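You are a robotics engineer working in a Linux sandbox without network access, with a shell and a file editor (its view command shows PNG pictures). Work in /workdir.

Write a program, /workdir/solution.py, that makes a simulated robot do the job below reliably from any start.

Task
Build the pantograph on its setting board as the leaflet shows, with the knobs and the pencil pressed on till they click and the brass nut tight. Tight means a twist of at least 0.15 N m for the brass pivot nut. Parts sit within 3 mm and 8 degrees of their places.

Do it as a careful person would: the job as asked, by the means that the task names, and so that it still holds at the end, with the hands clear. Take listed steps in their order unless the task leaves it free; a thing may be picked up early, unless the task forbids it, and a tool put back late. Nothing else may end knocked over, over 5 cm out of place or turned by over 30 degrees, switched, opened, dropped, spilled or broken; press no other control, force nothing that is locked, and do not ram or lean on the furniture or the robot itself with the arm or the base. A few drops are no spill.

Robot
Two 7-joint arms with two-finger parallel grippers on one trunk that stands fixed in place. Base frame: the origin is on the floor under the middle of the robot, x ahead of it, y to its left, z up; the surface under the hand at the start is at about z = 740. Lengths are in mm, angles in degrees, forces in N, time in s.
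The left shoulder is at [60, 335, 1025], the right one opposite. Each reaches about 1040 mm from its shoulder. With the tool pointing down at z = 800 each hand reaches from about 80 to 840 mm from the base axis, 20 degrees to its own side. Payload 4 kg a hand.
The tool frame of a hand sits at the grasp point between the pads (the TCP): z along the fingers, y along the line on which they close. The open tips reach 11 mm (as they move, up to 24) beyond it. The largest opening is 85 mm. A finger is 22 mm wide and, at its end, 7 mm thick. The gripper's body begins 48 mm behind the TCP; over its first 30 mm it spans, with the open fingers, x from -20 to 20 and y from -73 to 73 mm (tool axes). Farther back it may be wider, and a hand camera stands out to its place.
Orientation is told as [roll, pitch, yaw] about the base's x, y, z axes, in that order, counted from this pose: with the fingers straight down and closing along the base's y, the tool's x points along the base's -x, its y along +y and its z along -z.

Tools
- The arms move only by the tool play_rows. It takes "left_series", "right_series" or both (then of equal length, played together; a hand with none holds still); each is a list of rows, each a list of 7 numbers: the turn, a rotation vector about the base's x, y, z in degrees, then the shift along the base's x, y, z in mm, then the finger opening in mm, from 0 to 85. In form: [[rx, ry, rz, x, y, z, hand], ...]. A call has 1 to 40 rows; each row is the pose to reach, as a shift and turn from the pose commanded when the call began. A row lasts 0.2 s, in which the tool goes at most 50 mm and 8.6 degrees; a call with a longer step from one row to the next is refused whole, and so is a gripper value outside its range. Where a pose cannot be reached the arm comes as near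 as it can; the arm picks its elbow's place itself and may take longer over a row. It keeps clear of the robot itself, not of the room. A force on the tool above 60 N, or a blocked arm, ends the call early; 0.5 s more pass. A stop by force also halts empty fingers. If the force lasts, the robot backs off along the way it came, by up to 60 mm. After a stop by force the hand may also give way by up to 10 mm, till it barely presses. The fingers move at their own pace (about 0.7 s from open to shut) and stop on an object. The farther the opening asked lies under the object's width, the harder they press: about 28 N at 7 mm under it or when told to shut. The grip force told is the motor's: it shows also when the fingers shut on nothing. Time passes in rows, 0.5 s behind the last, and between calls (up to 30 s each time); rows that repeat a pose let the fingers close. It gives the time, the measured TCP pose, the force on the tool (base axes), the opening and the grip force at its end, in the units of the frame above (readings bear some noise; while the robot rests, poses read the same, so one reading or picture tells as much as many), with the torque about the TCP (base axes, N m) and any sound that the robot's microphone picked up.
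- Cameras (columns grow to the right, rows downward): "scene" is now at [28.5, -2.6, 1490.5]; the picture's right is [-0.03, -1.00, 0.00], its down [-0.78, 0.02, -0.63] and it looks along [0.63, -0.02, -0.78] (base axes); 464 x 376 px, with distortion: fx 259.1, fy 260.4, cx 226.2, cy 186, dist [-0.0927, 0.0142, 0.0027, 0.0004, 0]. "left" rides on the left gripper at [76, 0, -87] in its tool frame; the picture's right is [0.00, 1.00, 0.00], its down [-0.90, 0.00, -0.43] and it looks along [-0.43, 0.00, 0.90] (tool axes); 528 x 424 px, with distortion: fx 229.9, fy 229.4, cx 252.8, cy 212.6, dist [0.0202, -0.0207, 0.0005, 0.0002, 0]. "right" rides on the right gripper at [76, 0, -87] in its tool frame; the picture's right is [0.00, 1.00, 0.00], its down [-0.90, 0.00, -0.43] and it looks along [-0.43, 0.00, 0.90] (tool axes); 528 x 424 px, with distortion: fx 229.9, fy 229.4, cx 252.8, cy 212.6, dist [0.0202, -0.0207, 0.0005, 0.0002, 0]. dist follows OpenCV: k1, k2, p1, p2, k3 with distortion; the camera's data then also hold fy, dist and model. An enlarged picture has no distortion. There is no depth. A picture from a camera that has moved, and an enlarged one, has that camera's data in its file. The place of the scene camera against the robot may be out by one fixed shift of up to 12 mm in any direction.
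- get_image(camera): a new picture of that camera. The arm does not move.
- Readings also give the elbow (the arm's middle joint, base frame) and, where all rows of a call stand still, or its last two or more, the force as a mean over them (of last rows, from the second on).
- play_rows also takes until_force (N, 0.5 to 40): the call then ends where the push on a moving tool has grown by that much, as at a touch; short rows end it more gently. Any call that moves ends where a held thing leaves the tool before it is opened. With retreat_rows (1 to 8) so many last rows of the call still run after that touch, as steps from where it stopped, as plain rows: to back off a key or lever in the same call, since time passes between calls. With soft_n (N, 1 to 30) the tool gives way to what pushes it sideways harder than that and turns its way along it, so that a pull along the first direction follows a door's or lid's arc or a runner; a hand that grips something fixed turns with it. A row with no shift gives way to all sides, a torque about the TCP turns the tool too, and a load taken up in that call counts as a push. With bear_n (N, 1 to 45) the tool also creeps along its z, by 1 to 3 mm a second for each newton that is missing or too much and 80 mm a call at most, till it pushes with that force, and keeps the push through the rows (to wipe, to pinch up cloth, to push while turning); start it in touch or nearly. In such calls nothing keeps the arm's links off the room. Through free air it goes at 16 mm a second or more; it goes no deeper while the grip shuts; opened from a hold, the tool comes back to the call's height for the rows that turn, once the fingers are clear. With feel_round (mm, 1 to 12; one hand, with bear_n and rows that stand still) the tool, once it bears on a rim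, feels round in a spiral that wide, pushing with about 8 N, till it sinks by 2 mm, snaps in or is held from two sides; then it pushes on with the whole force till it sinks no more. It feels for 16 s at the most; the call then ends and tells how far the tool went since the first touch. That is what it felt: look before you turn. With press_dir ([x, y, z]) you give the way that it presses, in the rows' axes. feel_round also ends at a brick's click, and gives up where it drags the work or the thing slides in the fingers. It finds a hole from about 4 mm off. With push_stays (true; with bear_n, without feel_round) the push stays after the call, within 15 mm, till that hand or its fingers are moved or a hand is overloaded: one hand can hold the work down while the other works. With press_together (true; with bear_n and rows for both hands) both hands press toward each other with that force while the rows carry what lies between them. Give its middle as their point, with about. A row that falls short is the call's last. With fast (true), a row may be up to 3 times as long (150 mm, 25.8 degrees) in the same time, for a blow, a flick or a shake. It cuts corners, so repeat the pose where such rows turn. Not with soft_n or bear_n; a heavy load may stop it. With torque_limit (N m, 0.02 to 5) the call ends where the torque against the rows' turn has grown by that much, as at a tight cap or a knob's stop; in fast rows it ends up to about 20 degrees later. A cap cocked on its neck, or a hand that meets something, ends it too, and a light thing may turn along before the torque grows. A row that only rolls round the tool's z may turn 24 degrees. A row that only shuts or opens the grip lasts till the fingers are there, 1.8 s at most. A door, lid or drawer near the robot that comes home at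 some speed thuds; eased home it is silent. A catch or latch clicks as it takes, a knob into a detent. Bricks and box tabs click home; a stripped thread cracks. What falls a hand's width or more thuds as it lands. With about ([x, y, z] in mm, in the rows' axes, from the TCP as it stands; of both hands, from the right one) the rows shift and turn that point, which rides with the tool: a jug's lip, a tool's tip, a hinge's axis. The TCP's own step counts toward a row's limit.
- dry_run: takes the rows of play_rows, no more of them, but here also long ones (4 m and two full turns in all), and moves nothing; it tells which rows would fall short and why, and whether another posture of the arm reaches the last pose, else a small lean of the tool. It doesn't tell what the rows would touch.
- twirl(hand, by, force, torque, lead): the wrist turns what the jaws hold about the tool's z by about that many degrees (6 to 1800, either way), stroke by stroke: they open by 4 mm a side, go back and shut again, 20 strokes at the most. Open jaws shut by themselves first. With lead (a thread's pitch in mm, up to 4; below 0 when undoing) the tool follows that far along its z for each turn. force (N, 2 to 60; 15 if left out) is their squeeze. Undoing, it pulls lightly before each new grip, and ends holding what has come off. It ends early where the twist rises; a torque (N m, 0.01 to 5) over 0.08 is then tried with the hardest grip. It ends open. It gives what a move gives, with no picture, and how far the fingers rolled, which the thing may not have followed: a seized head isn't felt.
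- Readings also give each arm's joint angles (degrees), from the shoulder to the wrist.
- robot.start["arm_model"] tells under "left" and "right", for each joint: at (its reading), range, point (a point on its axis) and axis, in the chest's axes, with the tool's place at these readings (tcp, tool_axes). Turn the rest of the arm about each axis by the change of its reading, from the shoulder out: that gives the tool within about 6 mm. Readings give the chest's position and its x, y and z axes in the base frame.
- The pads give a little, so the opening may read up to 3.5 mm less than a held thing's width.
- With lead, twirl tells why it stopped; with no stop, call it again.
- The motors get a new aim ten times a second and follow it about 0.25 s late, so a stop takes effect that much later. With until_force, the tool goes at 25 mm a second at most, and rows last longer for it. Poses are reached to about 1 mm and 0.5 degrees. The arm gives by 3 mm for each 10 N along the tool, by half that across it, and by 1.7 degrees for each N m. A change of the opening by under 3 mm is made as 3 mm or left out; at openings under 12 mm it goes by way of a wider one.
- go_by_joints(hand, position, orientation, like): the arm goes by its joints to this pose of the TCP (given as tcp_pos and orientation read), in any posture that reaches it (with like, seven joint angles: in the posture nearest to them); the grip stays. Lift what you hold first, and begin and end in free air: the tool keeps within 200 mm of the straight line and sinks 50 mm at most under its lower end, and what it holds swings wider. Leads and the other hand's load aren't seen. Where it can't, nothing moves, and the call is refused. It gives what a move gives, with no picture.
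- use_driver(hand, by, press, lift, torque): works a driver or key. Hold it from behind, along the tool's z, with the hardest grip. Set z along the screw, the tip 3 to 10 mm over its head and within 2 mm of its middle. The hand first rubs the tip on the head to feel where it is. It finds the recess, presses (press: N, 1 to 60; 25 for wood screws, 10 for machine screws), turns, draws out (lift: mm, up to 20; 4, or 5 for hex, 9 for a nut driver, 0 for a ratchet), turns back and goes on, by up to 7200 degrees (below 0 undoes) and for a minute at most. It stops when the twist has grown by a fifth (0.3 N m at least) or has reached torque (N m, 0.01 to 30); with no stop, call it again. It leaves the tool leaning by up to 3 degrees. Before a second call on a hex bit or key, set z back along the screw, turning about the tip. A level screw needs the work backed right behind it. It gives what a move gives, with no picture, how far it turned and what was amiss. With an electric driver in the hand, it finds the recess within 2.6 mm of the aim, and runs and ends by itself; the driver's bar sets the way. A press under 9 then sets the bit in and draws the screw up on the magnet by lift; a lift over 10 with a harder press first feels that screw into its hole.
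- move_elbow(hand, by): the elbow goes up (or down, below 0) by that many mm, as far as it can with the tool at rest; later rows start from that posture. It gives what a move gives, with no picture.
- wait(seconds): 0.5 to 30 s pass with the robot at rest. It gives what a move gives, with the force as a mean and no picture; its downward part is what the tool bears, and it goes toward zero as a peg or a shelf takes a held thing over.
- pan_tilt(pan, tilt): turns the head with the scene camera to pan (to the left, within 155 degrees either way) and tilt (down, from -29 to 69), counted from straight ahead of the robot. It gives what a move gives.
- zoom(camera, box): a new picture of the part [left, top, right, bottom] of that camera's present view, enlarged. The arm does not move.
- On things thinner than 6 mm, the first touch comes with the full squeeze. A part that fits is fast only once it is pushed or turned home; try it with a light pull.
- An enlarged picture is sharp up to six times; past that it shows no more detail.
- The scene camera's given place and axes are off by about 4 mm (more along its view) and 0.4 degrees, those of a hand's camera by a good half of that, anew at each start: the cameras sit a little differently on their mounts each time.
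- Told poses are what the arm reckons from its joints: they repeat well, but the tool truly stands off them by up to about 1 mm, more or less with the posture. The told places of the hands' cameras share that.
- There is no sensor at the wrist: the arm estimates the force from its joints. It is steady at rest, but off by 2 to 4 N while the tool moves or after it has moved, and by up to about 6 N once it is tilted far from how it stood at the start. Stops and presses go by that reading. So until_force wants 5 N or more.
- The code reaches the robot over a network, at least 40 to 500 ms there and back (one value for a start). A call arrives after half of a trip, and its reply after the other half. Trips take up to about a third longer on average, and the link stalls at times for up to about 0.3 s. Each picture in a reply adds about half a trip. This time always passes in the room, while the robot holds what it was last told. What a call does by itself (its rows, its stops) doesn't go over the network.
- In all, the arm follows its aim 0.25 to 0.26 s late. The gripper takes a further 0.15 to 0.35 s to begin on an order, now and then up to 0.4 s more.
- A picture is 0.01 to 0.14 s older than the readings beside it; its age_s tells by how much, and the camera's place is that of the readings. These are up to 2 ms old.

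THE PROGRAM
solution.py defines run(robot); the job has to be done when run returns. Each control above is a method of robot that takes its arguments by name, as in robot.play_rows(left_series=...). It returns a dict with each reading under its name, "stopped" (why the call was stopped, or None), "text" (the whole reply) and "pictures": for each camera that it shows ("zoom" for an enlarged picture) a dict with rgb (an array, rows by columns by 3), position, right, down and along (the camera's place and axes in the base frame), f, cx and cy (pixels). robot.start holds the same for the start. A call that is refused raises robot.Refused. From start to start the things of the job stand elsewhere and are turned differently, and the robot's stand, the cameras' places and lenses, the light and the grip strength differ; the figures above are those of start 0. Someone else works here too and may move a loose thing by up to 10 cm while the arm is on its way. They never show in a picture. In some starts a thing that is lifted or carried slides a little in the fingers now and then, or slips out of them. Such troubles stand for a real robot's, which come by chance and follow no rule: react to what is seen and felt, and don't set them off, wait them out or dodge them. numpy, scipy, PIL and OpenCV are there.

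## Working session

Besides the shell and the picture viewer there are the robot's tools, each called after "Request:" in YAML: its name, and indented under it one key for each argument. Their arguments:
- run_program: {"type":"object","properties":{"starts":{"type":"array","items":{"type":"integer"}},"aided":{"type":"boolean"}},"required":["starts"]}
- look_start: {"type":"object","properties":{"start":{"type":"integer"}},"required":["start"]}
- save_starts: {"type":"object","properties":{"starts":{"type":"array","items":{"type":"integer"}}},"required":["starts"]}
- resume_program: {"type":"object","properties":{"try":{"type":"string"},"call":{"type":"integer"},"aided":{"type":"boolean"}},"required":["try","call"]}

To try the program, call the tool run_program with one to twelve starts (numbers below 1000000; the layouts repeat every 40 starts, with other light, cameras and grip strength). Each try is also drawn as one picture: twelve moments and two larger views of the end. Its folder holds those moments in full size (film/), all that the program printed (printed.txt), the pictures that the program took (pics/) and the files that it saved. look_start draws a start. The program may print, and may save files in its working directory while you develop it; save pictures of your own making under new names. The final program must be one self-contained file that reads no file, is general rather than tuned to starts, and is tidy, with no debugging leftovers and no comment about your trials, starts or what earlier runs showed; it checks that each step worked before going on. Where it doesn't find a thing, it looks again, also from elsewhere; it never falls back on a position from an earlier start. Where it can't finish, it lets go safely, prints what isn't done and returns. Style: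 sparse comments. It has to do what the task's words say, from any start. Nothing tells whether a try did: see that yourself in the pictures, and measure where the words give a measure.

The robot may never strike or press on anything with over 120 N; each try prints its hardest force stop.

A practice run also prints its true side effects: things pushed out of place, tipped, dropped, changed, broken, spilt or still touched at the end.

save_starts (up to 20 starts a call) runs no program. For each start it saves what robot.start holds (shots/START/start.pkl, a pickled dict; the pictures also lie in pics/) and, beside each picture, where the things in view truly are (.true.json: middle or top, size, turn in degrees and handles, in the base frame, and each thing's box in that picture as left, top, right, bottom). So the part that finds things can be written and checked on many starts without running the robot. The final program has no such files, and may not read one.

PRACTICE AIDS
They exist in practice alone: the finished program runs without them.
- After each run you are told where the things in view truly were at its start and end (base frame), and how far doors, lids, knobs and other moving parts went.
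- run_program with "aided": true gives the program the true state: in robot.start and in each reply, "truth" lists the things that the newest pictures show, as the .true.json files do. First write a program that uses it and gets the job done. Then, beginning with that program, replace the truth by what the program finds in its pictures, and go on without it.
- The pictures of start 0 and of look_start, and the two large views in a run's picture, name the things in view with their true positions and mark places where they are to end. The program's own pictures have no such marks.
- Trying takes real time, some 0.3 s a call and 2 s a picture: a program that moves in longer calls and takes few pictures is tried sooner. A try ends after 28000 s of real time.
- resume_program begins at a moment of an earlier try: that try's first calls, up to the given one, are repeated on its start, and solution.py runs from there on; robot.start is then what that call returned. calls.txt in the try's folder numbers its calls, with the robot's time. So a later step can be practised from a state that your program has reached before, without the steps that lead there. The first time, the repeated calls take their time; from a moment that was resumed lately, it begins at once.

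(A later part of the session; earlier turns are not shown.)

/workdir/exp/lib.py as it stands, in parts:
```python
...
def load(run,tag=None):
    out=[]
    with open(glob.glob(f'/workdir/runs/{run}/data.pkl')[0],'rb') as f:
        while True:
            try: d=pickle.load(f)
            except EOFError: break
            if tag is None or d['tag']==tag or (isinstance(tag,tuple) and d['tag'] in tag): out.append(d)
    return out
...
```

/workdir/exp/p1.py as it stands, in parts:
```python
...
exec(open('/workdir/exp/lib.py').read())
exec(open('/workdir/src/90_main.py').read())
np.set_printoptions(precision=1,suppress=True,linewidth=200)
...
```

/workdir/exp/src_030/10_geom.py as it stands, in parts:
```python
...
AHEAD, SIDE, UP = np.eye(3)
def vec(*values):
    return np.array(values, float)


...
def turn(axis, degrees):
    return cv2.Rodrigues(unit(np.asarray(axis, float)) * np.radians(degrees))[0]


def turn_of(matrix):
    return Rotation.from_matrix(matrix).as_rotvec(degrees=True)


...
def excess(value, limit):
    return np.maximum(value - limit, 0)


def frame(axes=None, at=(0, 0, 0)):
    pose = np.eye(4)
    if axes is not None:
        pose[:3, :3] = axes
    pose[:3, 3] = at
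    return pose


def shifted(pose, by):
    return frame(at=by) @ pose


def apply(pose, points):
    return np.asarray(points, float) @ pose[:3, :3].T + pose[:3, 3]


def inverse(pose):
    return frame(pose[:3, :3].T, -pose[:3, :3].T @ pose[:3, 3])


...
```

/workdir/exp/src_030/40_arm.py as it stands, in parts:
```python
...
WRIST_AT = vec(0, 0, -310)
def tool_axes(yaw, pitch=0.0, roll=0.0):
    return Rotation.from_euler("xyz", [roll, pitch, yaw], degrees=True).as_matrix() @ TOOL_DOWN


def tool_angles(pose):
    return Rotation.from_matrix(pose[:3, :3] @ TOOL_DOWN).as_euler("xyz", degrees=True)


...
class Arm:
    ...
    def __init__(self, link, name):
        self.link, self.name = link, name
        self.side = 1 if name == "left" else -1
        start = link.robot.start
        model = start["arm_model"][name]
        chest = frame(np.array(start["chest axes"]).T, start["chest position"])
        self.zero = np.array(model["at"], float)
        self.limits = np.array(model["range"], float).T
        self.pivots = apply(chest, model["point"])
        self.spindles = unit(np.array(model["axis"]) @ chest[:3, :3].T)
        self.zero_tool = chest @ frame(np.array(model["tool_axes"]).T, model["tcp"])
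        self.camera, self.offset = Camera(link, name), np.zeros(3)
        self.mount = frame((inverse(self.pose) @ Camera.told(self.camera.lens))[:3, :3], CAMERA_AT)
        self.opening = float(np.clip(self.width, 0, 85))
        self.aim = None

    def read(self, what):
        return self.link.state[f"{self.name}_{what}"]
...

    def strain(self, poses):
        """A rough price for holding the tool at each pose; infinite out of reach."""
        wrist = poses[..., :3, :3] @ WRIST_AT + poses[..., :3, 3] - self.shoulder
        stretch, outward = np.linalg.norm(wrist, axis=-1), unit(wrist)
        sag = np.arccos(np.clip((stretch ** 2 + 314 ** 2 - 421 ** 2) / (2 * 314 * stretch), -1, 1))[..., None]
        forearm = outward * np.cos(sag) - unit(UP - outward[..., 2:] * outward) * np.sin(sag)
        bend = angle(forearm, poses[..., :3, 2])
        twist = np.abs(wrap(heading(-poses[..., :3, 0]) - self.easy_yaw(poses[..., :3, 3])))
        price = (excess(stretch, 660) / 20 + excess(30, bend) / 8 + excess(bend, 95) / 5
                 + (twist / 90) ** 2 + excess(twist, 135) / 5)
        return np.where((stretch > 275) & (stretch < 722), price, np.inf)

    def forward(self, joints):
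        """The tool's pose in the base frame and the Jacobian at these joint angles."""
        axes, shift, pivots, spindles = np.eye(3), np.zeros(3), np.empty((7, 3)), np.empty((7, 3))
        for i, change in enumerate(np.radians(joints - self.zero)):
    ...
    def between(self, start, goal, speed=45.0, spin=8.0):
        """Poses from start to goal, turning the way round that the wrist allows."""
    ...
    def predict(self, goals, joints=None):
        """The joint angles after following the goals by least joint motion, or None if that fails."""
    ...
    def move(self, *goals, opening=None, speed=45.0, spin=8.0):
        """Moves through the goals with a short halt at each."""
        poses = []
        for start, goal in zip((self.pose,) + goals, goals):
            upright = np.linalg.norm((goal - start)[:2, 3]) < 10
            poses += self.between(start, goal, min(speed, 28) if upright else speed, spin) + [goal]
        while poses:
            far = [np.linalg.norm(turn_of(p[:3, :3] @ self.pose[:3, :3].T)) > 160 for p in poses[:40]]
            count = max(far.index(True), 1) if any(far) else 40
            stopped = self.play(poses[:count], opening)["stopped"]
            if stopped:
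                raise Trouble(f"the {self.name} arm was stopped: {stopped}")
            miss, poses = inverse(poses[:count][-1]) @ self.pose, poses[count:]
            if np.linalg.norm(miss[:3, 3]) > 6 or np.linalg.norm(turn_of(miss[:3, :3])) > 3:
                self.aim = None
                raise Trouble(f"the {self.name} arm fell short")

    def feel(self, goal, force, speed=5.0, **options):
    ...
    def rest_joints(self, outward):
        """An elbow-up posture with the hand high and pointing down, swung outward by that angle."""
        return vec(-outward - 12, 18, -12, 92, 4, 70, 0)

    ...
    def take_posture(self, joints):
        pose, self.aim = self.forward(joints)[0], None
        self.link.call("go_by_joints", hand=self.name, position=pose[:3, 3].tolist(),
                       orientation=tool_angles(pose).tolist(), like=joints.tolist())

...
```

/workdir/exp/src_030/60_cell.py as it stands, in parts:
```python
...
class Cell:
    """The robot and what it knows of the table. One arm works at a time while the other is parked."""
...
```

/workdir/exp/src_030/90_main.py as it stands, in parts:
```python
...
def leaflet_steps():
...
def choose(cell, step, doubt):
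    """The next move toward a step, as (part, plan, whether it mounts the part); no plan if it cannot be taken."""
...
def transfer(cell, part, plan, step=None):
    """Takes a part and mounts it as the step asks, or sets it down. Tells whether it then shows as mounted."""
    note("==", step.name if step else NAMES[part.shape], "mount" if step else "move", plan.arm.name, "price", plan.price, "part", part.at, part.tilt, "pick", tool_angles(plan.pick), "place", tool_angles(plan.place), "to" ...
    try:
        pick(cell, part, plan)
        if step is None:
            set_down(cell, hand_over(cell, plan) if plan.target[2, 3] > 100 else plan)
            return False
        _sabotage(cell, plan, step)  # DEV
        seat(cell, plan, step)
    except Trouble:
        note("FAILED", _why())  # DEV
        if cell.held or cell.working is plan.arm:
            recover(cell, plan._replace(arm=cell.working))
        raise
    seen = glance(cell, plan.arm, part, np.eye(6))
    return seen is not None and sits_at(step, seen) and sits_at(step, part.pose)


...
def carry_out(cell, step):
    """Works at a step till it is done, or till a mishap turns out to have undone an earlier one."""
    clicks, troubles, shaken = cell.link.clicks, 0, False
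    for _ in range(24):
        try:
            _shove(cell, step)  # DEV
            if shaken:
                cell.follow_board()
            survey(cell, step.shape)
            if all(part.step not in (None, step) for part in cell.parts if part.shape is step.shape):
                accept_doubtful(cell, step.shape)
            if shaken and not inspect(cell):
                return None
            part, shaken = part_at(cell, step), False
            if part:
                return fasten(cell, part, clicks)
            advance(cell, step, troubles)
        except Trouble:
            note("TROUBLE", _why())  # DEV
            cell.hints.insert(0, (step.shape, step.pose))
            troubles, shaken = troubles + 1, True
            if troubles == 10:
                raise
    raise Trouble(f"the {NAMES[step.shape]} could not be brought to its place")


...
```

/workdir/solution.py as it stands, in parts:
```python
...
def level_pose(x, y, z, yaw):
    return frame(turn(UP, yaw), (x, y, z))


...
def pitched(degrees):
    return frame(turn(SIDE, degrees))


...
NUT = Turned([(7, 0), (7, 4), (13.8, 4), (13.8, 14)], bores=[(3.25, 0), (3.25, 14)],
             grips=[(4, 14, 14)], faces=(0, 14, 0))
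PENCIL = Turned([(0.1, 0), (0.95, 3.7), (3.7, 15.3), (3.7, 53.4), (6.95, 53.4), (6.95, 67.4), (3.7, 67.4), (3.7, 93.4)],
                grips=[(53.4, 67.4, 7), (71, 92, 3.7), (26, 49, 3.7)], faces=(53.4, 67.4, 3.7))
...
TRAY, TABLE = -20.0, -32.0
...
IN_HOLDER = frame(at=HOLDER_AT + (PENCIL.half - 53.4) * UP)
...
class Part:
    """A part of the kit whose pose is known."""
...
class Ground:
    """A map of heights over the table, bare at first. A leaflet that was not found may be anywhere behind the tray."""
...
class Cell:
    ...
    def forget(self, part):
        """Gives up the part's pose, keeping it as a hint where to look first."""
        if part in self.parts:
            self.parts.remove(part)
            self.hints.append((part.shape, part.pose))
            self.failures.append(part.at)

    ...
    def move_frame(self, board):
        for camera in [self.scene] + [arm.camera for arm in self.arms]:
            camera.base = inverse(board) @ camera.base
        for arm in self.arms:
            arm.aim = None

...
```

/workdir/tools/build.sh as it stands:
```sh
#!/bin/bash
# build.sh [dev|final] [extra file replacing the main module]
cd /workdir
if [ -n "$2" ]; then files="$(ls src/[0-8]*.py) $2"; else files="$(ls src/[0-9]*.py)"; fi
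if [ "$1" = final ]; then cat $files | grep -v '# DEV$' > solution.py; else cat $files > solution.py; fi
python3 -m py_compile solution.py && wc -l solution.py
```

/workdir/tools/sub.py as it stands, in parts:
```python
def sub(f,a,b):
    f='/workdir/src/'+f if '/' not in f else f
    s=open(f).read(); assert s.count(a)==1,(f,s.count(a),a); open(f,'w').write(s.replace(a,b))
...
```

View /workdir/view/s26_end2.png

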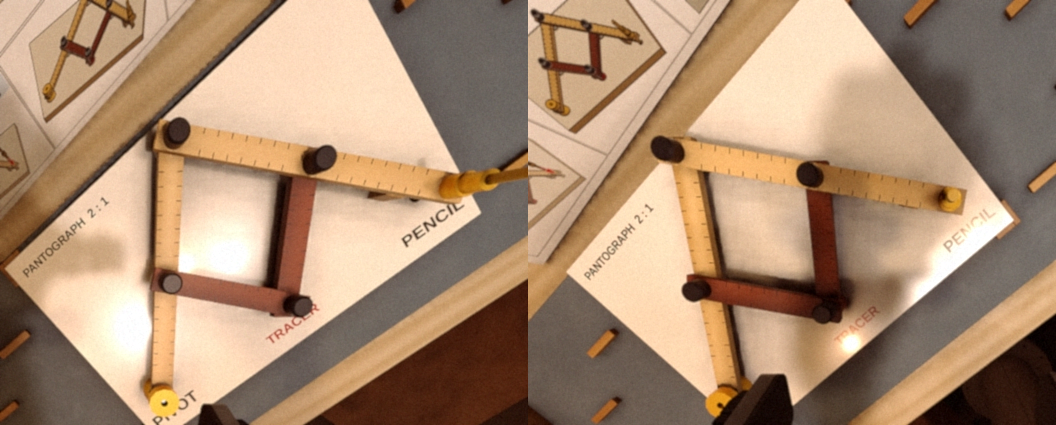

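```bash
cd /workdir && cat > exp/probe_reach.py <<'EOF'


def run(robot):
    import re
    cell = Cell(robot)
    for arm in cell.arms:
        arm.take_posture(arm.rest_joints(45))
    for arm in cell.arms:
        arm.take_posture(arm.rest_joints(0))
        for lean, azimuth in ((47, 0), (60, 0), (47, -40), (47, 40)):
            print(arm.name, "lean", lean, "azimuth", azimuth)
            for x in (340, 380, 420, 470):
                line = []
                for y in range(240, -481, -80):
                    at = vec(x, y * arm.side, 790)
                    goal = frame(turn(UP, azimuth * arm.side) @ tool_axes(180, lean), at)
                    wrist = apply(goal, WRIST_AT)
                    way = [shifted(goal, 120 * UP), goal]
                    if arm.predict(way) is None or not np.isfinite(arm.strain(goal)):
                        line.append("      .      ")
                        continue
                    poses = arm.between(arm.pose, way[0], 60, 12) + arm.between(way[0], way[1], 60)
                    here = arm.pose
                    rows = [[*turn_of(p[:3, :3] @ here[:3, :3].T).tolist(), *(p[:3, 3] - here[:3, 3]).tolist(), 85] for p in poses]
                    text = robot.dry_run(**{f"{arm.name}_series": rows})["text"]
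                    mark = "ok" if "every row is in reach" in text else "OA" if "other arm" in text else "XX"
                    if mark == "XX": print("   ", wrist.round(), text[:200])
                    line.append(f"{wrist[0]:4.0f},{wrist[1] * arm.side:5.0f} {mark}")
                print("  ", x, " ".join(line))
        arm.take_posture(arm.rest_joints(45))
        break
EOF
tools/build.sh dev exp/probe_reach.py
```

```text
1971 solution.py
```

Request:
run_program:
  starts: [31]
  aided: true

```text
start 31: the program ran to its end; ended at 47 s after 82 calls; force stops 0; side effects: none; picture: runs/033_start31/film.png
truly, at the start (base frame, mm): white glide middle [435.0, 355.0, 776.0], turned 176.0 degrees; white glide middle [444.0, 469.0, 764.0], turned 47.0 degrees; red tracer middle [700.0, 470.0, 753.0], turned 180.0 degrees; white glide middle [447.0, 308.0, 776.0], turned -127.0 degrees; plain long bar middle [570.0, 265.0, 764.0], turned -180.0 degrees; short bar middle [570.0, 330.0, 764.0], turned -180.0 degrees; pencil bar middle [570.0, -185.0, 770.0], turned -180.0 degrees; short bar middle [570.0, -250.0, 764.0], turned -180.0 degrees; pivot knob middle [420.0, -103.0, 759.0], turned -22.0 degrees; pivot knob middle [417.0, -332.0, 759.0], turned -83.0 degrees; pivot knob middle [438.0, -225.0, 759.0], turned -148.0 degrees; pivot knob middle [573.0, -365.0, 759.0], turned -138.0 degrees; brass pivot nut middle [406.0, -374.0, 752.0], turned 61.0 degrees; collared pencil middle [695.0, -260.0, 801.0], turned -90.0 degrees; setting board middle [595.0, 40.0, 776.0], turned -90.0 degrees; pantograph parts board middle [570.0, 40.0, 774.0], turned -90.0 degrees
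truly, at the end (base frame, mm): white glide middle [435.0, 355.0, 776.0], turned 176.0 degrees; white glide middle [444.0, 469.0, 764.0], turned 47.0 degrees; red tracer middle [700.0, 470.0, 753.0], turned 180.0 degrees; white glide middle [447.0, 308.0, 776.0], turned -127.0 degrees; plain long bar middle [570.0, 265.0, 764.0], turned -180.0 degrees; short bar middle [570.0, 330.0, 764.0], turned -180.0 degrees; pencil bar middle [570.0, -185.0, 770.0], turned -180.0 degrees; short bar middle [570.0, -250.0, 764.0], turned -180.0 degrees; pivot knob middle [420.0, -103.0, 759.0], turned -22.0 degrees; pivot knob middle [417.0, -332.0, 759.0], turned -83.0 degrees; pivot knob middle [438.0, -225.0, 759.0], turned -148.0 degrees; pivot knob middle [573.0, -365.0, 759.0], turned -138.0 degrees; brass pivot nut middle [406.0, -374.0, 752.0], turned 61.0 degrees; collared pencil middle [695.0, -260.0, 801.0], turned -90.0 degrees
left lean 47 azimuth 0
   340       .             .             .             .        113,  -80 ok  113, -160 ok  113, -240 ok  113, -320 OA       .             .      
   380       .             .             .        153,    0 ok  153,  -80 ok  153, -160 ok  153, -240 ok  153, -320 OA       .             .      
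   420       .             .             .        193,    0 ok  193,  -80 ok  193, -160 ok  193, -240 ok  193, -320 ok       .             .      
   470       .             .             .        243,    0 ok  243,  -80 ok  243, -160 ok  243, -240 ok  243, -320 ok       .             .      
left lean 60 azimuth 0
   340       .             .             .             .         72,  -80 ok   72, -160 ok   72, -240 OA   72, -320 OA       .             .      
   380       .             .             .             .        112,  -80 ok  112, -160 ok  112, -240 OA  112, -320 OA       .             .      
   420       .             .             .             .        152,  -80 ok  152, -160 ok  152, -240 ok  152, -320 OA       .             .      
   470       .             .             .             .        202,  -80 ok  202, -160 ok  202, -240 ok  202, -320 ok       .             .      
left lean 47 azimuth -40
   340       .             .             .             .        166,   66 ok  166,  -14 ok  166,  -94 ok  166, -174 ok  166, -254 ok  166, -334 OA
   380       .             .             .             .        206,   66 ok  206,  -14 ok  206,  -94 ok  206, -174 ok  206, -254 ok  206, -334 ok
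   420       .             .             .             .        246,   66 ok  246,  -14 ok  246,  -94 ok  246, -174 ok  246, -254 ok  246, -334 ok
   470       .             .             .        296,  146 ok  296,   66 ok  296,  -14 ok  296,  -94 ok  296, -174 ok  296, -254 ok  296, -334 ok
left lean 47 azimuth 40
   340       .             .        166,  -66 ok  166, -146 ok  166, -226 ok  166, -306 OA       .             .             .             .      
   380       .             .        206,  -66 ok  206, -146 ok  206, -226 ok  206, -306 ok       .             .             .             .      
   420       .        246,   14 ok  246,  -66 ok  246, -146 ok  246, -226 ok  246, -306 ok       .             .             .             .      
   470       .        296,   14 ok  296,  -66 ok  296, -146 ok  296, -226 ok  296, -306 ok       .             .             .             .
```

```bash
cd /workdir && grep -l "fell short" runs/*/log.txt 2>/dev/null | wc -l; grep -H "fell short" runs/02[0-9]*/log.txt | cut -c1-150 | head -20
python3 - <<'EOF'
exec(open('tools/sub.py').read())
sub('src/40_arm.py', """        self.aim = None

    def read(self, what):""", """        self.aim, self.shortfalls = None, []

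    def read(self, what):""")
sub('src/40_arm.py', """                 + (twist / 90) ** 2 + excess(twist, 135) / 5)
        return np.where((stretch > 275) & (stretch < 722), price, np.inf)
""", """                 + (twist / 90) ** 2 + excess(twist, 135) / 5)
        in_base = apply(inverse(self.base), wrist + self.shoulder)
        price = price + sum(6 * (np.linalg.norm(in_base - at, axis=-1) < 90) for at in self.shortfalls)
        from_other_shoulder = np.linalg.norm(in_base[..., :2] - self.pivots[1, :2] * (1, -1), axis=-1)
        return np.where((stretch > 275) & (stretch < 722) & (from_other_shoulder > 180), price, np.inf)
""")
sub('src/40_arm.py', """            miss, poses = inverse(poses[:count][-1]) @ self.pose, poses[count:]
            if np.linalg.norm(miss[:3, 3]) > 6 or np.linalg.norm(turn_of(miss[:3, :3])) > 3:
                self.aim = None
""", """            miss, poses = inverse(poses[:count][-1]) @ self.pose, poses[count:]
            if np.linalg.norm(miss[:3, 3]) > 6 or np.linalg.norm(turn_of(miss[:3, :3])) > 3:
                self.aim = None
                self.shortfalls.append(apply(inverse(self.base) @ goals[-1], WRIST_AT))
""")
sub('src/40_arm.py', '''"""A rough price for holding the tool at each pose; infinite out of reach."""''', '''"""A rough price for holding the tool at each pose: higher where the arm fell short, infinite out of reach."""''')
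EOF
grep -n "def apply" -A4 src/10_geom.py; sed -n 1,40p exp/lib.py
```

```text
13
runs/027_start101/log.txt: 618.4 #333 FAILED the left arm fell short
runs/027_start101/log.txt: 623.0 #336 recover: the left arm fell short
runs/027_start101/log.txt: 631.9 #340 TROUBLE the left arm fell short
runs/028_start101/log.txt: 410.2 #202 shove: the left arm fell short
runs/028_start101/log.txt: 468.9 #236 shove: the right arm fell short
runs/028_start14/log.txt: 336.5 #196 shove: the right arm fell short
runs/028_start14/log.txt: 468.0 #290 shove: the right arm fell short
runs/028_start3/log.txt: 283.6 #158 shove: the left arm fell short
runs/028_start3/log.txt: 574.4 #345 shove: the left arm fell short
runs/028_start47/log.txt: 456.6 #206 shove: the right arm fell short
runs/028_start47/log.txt: 710.3 #343 shove: the right arm fell short
runs/028_start52/log.txt: 348.7 #163 shove: the left arm fell short
runs/028_start52/log.txt: 468.9 #228 shove: the right arm fell short
runs/028_start59/log.txt: 347.7 #173 shove: the right arm fell short
runs/028_start59/log.txt: 767.4 #409 shove: the left arm fell short
runs/028_start6/log.txt: 380.7 #217 shove: the right arm fell short
runs/028_start6/log.txt: 500.4 #294 shove: the right arm fell short
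62:def apply(pose, points):
63-    return np.asarray(points, float) @ pose[:3, :3].T + pose[:3, 3]
64-
65-
66-def inverse(pose):
import sys,pickle,time,glob
exec(''.join(open(f).read() for f in sorted(glob.glob('/workdir/src/[0-8]*.py'))))
def note(*a): print(*a)
SH={'white glide':GLIDE,'red tracer':TRACER,'pivot knob':KNOB,'brass pivot nut':NUT,'collared pencil':PENCIL}
def load(run,tag=None):
    out=[]
    with open(glob.glob(f'/workdir/runs/{run}/data.pkl')[0],'rb') as f:
        while True:
            try: d=pickle.load(f)
            except EOFError: break
            if tag is None or d['tag']==tag or (isinstance(tag,tuple) and d['tag'] in tag): out.append(d)
    return out
def mk(d):
    hid=lambda p: np.False_
    if d['tool'] is not None:
        tt=inverse(d['tool']); eye=apply(tt,d['eye']); hid=lambda p: behind_gripper(apply(tt,p),eye,max(d['opening'],0.))
    v=View(d['rgb'],d['focal'],d['centre'],hid); v.eye,v.axes,v.told,v.tool,v.opening=d['eye'],d['axes'],d['told'],d['tool'],d['opening']
    return v
def draw(v,shape,pose,half=32,size=320,text='',more=()):
    im=np.clip(255*(v.rgb/255.)**0.6,0,255).astype(np.uint8)
    c=v.project(pose[:3,3]); k=size/(2*half*v.scale(pose[:3,3]))
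    im=cv2.warpAffine(im,np.float32([[k,0,size/2-k*c[0]],[0,k,size/2-k*c[1]]]),(size,size),flags=cv2.INTER_CUBIC)
    for (s,p),col in zip([(shape,pose)]+list(more),[(0,255,255),(0,255,0),(255,0,255)]*3):
        if s is None: continue
        P,T=seen_edges(v,s,p)
        for u in (v.project(P)-c)*k+size/2: cv2.circle(im,(int(round(u[0])),int(round(u[1]))),1,col,-1)
    cv2.putText(im,text,(3,12),0,0.42,(255,255,0),1)
    return im
def tile(ims,cols,path):
    ims=list(ims)
    while len(ims)%cols: ims.append(ims[0]*0)
    cv2.imwrite(path,np.vstack([np.hstack(ims[i:i+cols]) for i in range(0,len(ims),cols)])[...,::-1])
SH.update({n:s for s,n in NAMES.items()})
BARE=Ground()
def gr(d): return BARE.under([Part(SH[n],p) for n,p in d.get('parts',[])])
```

```bash
cd /workdir && python3 - <<'EOF'
exec(open('tools/sub.py').read())
sub('src/40_arm.py', "self.aim, self.shortfalls = None, []", "self.aim, self.shunned = None, []")
sub('src/40_arm.py', "for at in self.shortfalls)", "for at in self.shunned)")
sub('src/40_arm.py', "                self.shortfalls.append(apply(inverse(self.base) @ goals[-1], WRIST_AT))\n", "                self.shun(goals[-1])\n")
sub('src/40_arm.py', '''    def strain(self, poses):
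        """A rough price for holding the tool at each pose: higher where the arm fell short, infinite out of reach."""''',
'''    def shun(self, pose):
        """Makes poses dearer that put the wrist where this one does."""
        self.shunned.append(apply(inverse(self.base) @ pose, WRIST_AT))

    def strain(self, poses):
        """A rough price for holding the tool at each pose; infinite out of reach."""''')
sub('src/90_main.py', """    except Trouble:
        cell.forget(part)
        raise
    cell.parts.remove(part)
""", """    except Trouble:
        cell.forget(part)
        if plan and doubt > 1:
            plan.arm.shun(plan.pick)
        raise
    cell.parts.remove(part)
""")
sub('src/90_main.py', """    clicks, troubles, shaken = cell.link.clicks, 0, False
""", """    clicks, troubles, shaken = cell.link.clicks, 0, False
    for arm in cell.arms:
        arm.shunned.clear()
""")
EOF
tools/build.sh final; python3 tools/names.py | grep -v "unused local"; grep -n "DEV\|note(\|keep(\|truth\|_why\|_LOG\|_shove\|_sabotage" solution.py; diff exp/final_030.py solution.py
cat > exp/t31.py <<'EOF'
exec(open('/workdir/exp/lib.py').read())
exec(open('/workdir/src/90_main.py').read())
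import glob
class R:
    class Refused(Exception): pass
R.start = pickle.load(open(sorted(glob.glob('/workdir/shots/*/start.pkl'))[0],'rb'))
cell = Cell(R)
cell.move_frame(frame(at=vec(595,40,772)))
cell.bare = Ground(level_pose(195,0,TABLE,0))
steps = leaflet_steps()
for s in steps[:12]:
    p = Part(s.shape, s.pose); p.step, p.fast = s, True; cell.parts.append(p)
cell.parts.append(Part(PENCIL, IN_HOLDER))
for tilt, yaw in ((30,200),(45,200),(45,250),(40,170),(140,20),(130,60),(150,0)):
    nut = Part(NUT, level_pose(406-595,-374-40,752-772,yaw) @ pitched(tilt))
    cell.parts.append(nut)
    t=time.time(); part, plan, mounts = choose(cell, steps[12], 0)
    print(tilt, yaw, mounts, plan and (plan.arm.name, round(plan.price,1), tool_angles(plan.pick).round(), (apply(plan.pick, WRIST_AT)+vec(595,40,772)).round()), round(time.time()-t,1))
    cell.parts.remove(nut)
EOF
python3 exp/t31.py
```

```text
2074 solution.py
undefined []
unused ['_']
unused methods []
long []
537c537
<         self.aim = None
---
>         self.aim, self.shunned = None, []
566a567,570
>     def shun(self, pose):
>         """Makes poses dearer that put the wrist where this one does."""
>         self.shunned.append(apply(inverse(self.base) @ pose, WRIST_AT))
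> 
577c581,584
<         return np.where((stretch > 275) & (stretch < 722), price, np.inf)
---
>         in_base = apply(inverse(self.base), wrist + self.shoulder)
>         price = price + sum(6 * (np.linalg.norm(in_base - at, axis=-1) < 90) for at in self.shunned)
>         from_other_shoulder = np.linalg.norm(in_base[..., :2] - self.pivots[1, :2] * (1, -1), axis=-1)
>         return np.where((stretch > 275) & (stretch < 722) & (from_other_shoulder > 180), price, np.inf)
656a664
>                 self.shun(goals[-1])
1971a1980,1981
>         if plan and doubt > 1:
>             plan.arm.shun(plan.pick)
2017a2028,2029
>     for arm in cell.arms:
>         arm.shunned.clear()
30 200 False ('right', np.float64(8.3), array([   0.,    0., -160.]), array([ 405., -374., 1083.])) 1.8
45 200 False ('right', np.float64(7.3), array([ -11.,   -1., -171.]), array([ 416., -433., 1076.])) 1.1
45 250 True ('right', np.float64(14.5), array([-27., -38., 109.]), array([ 323., -590.,  993.])) 0.2
40 170 False ('right', np.float64(9.0), array([  10.,   -6., -179.]), array([ 430., -318., 1079.])) 1.2
140 20 False ('right', np.float64(17.0), array([   0.,  -20., -160.]), array([ 510., -336., 1061.])) 1.1
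130 60 False None 1.1
150 0 False ('right', np.float64(20.0), array([   9.,  -31., -171.]), array([ 557., -301., 1036.])) 1.3
```

```bash
cd /workdir && ls runs | sed 's/.*start//' | sort -n | uniq | tr '\n' ' '
```

```text
0 1 2 3 4 5 6 7 8 9 10 11 12 13 14 15 16 17 18 19 20 21 22 23 24 25 26 27 28 29 30 31 32 33 34 35 41 44 45 46 47 48 50 52 53 54 58 59 60 62 80 81 82 83 84 85 86 87 88 89 90 91 92 93 94 95 96 97 98 99 100 101 102 103 120 122 124 127 129 131 133 135 137 139 141 143 
```

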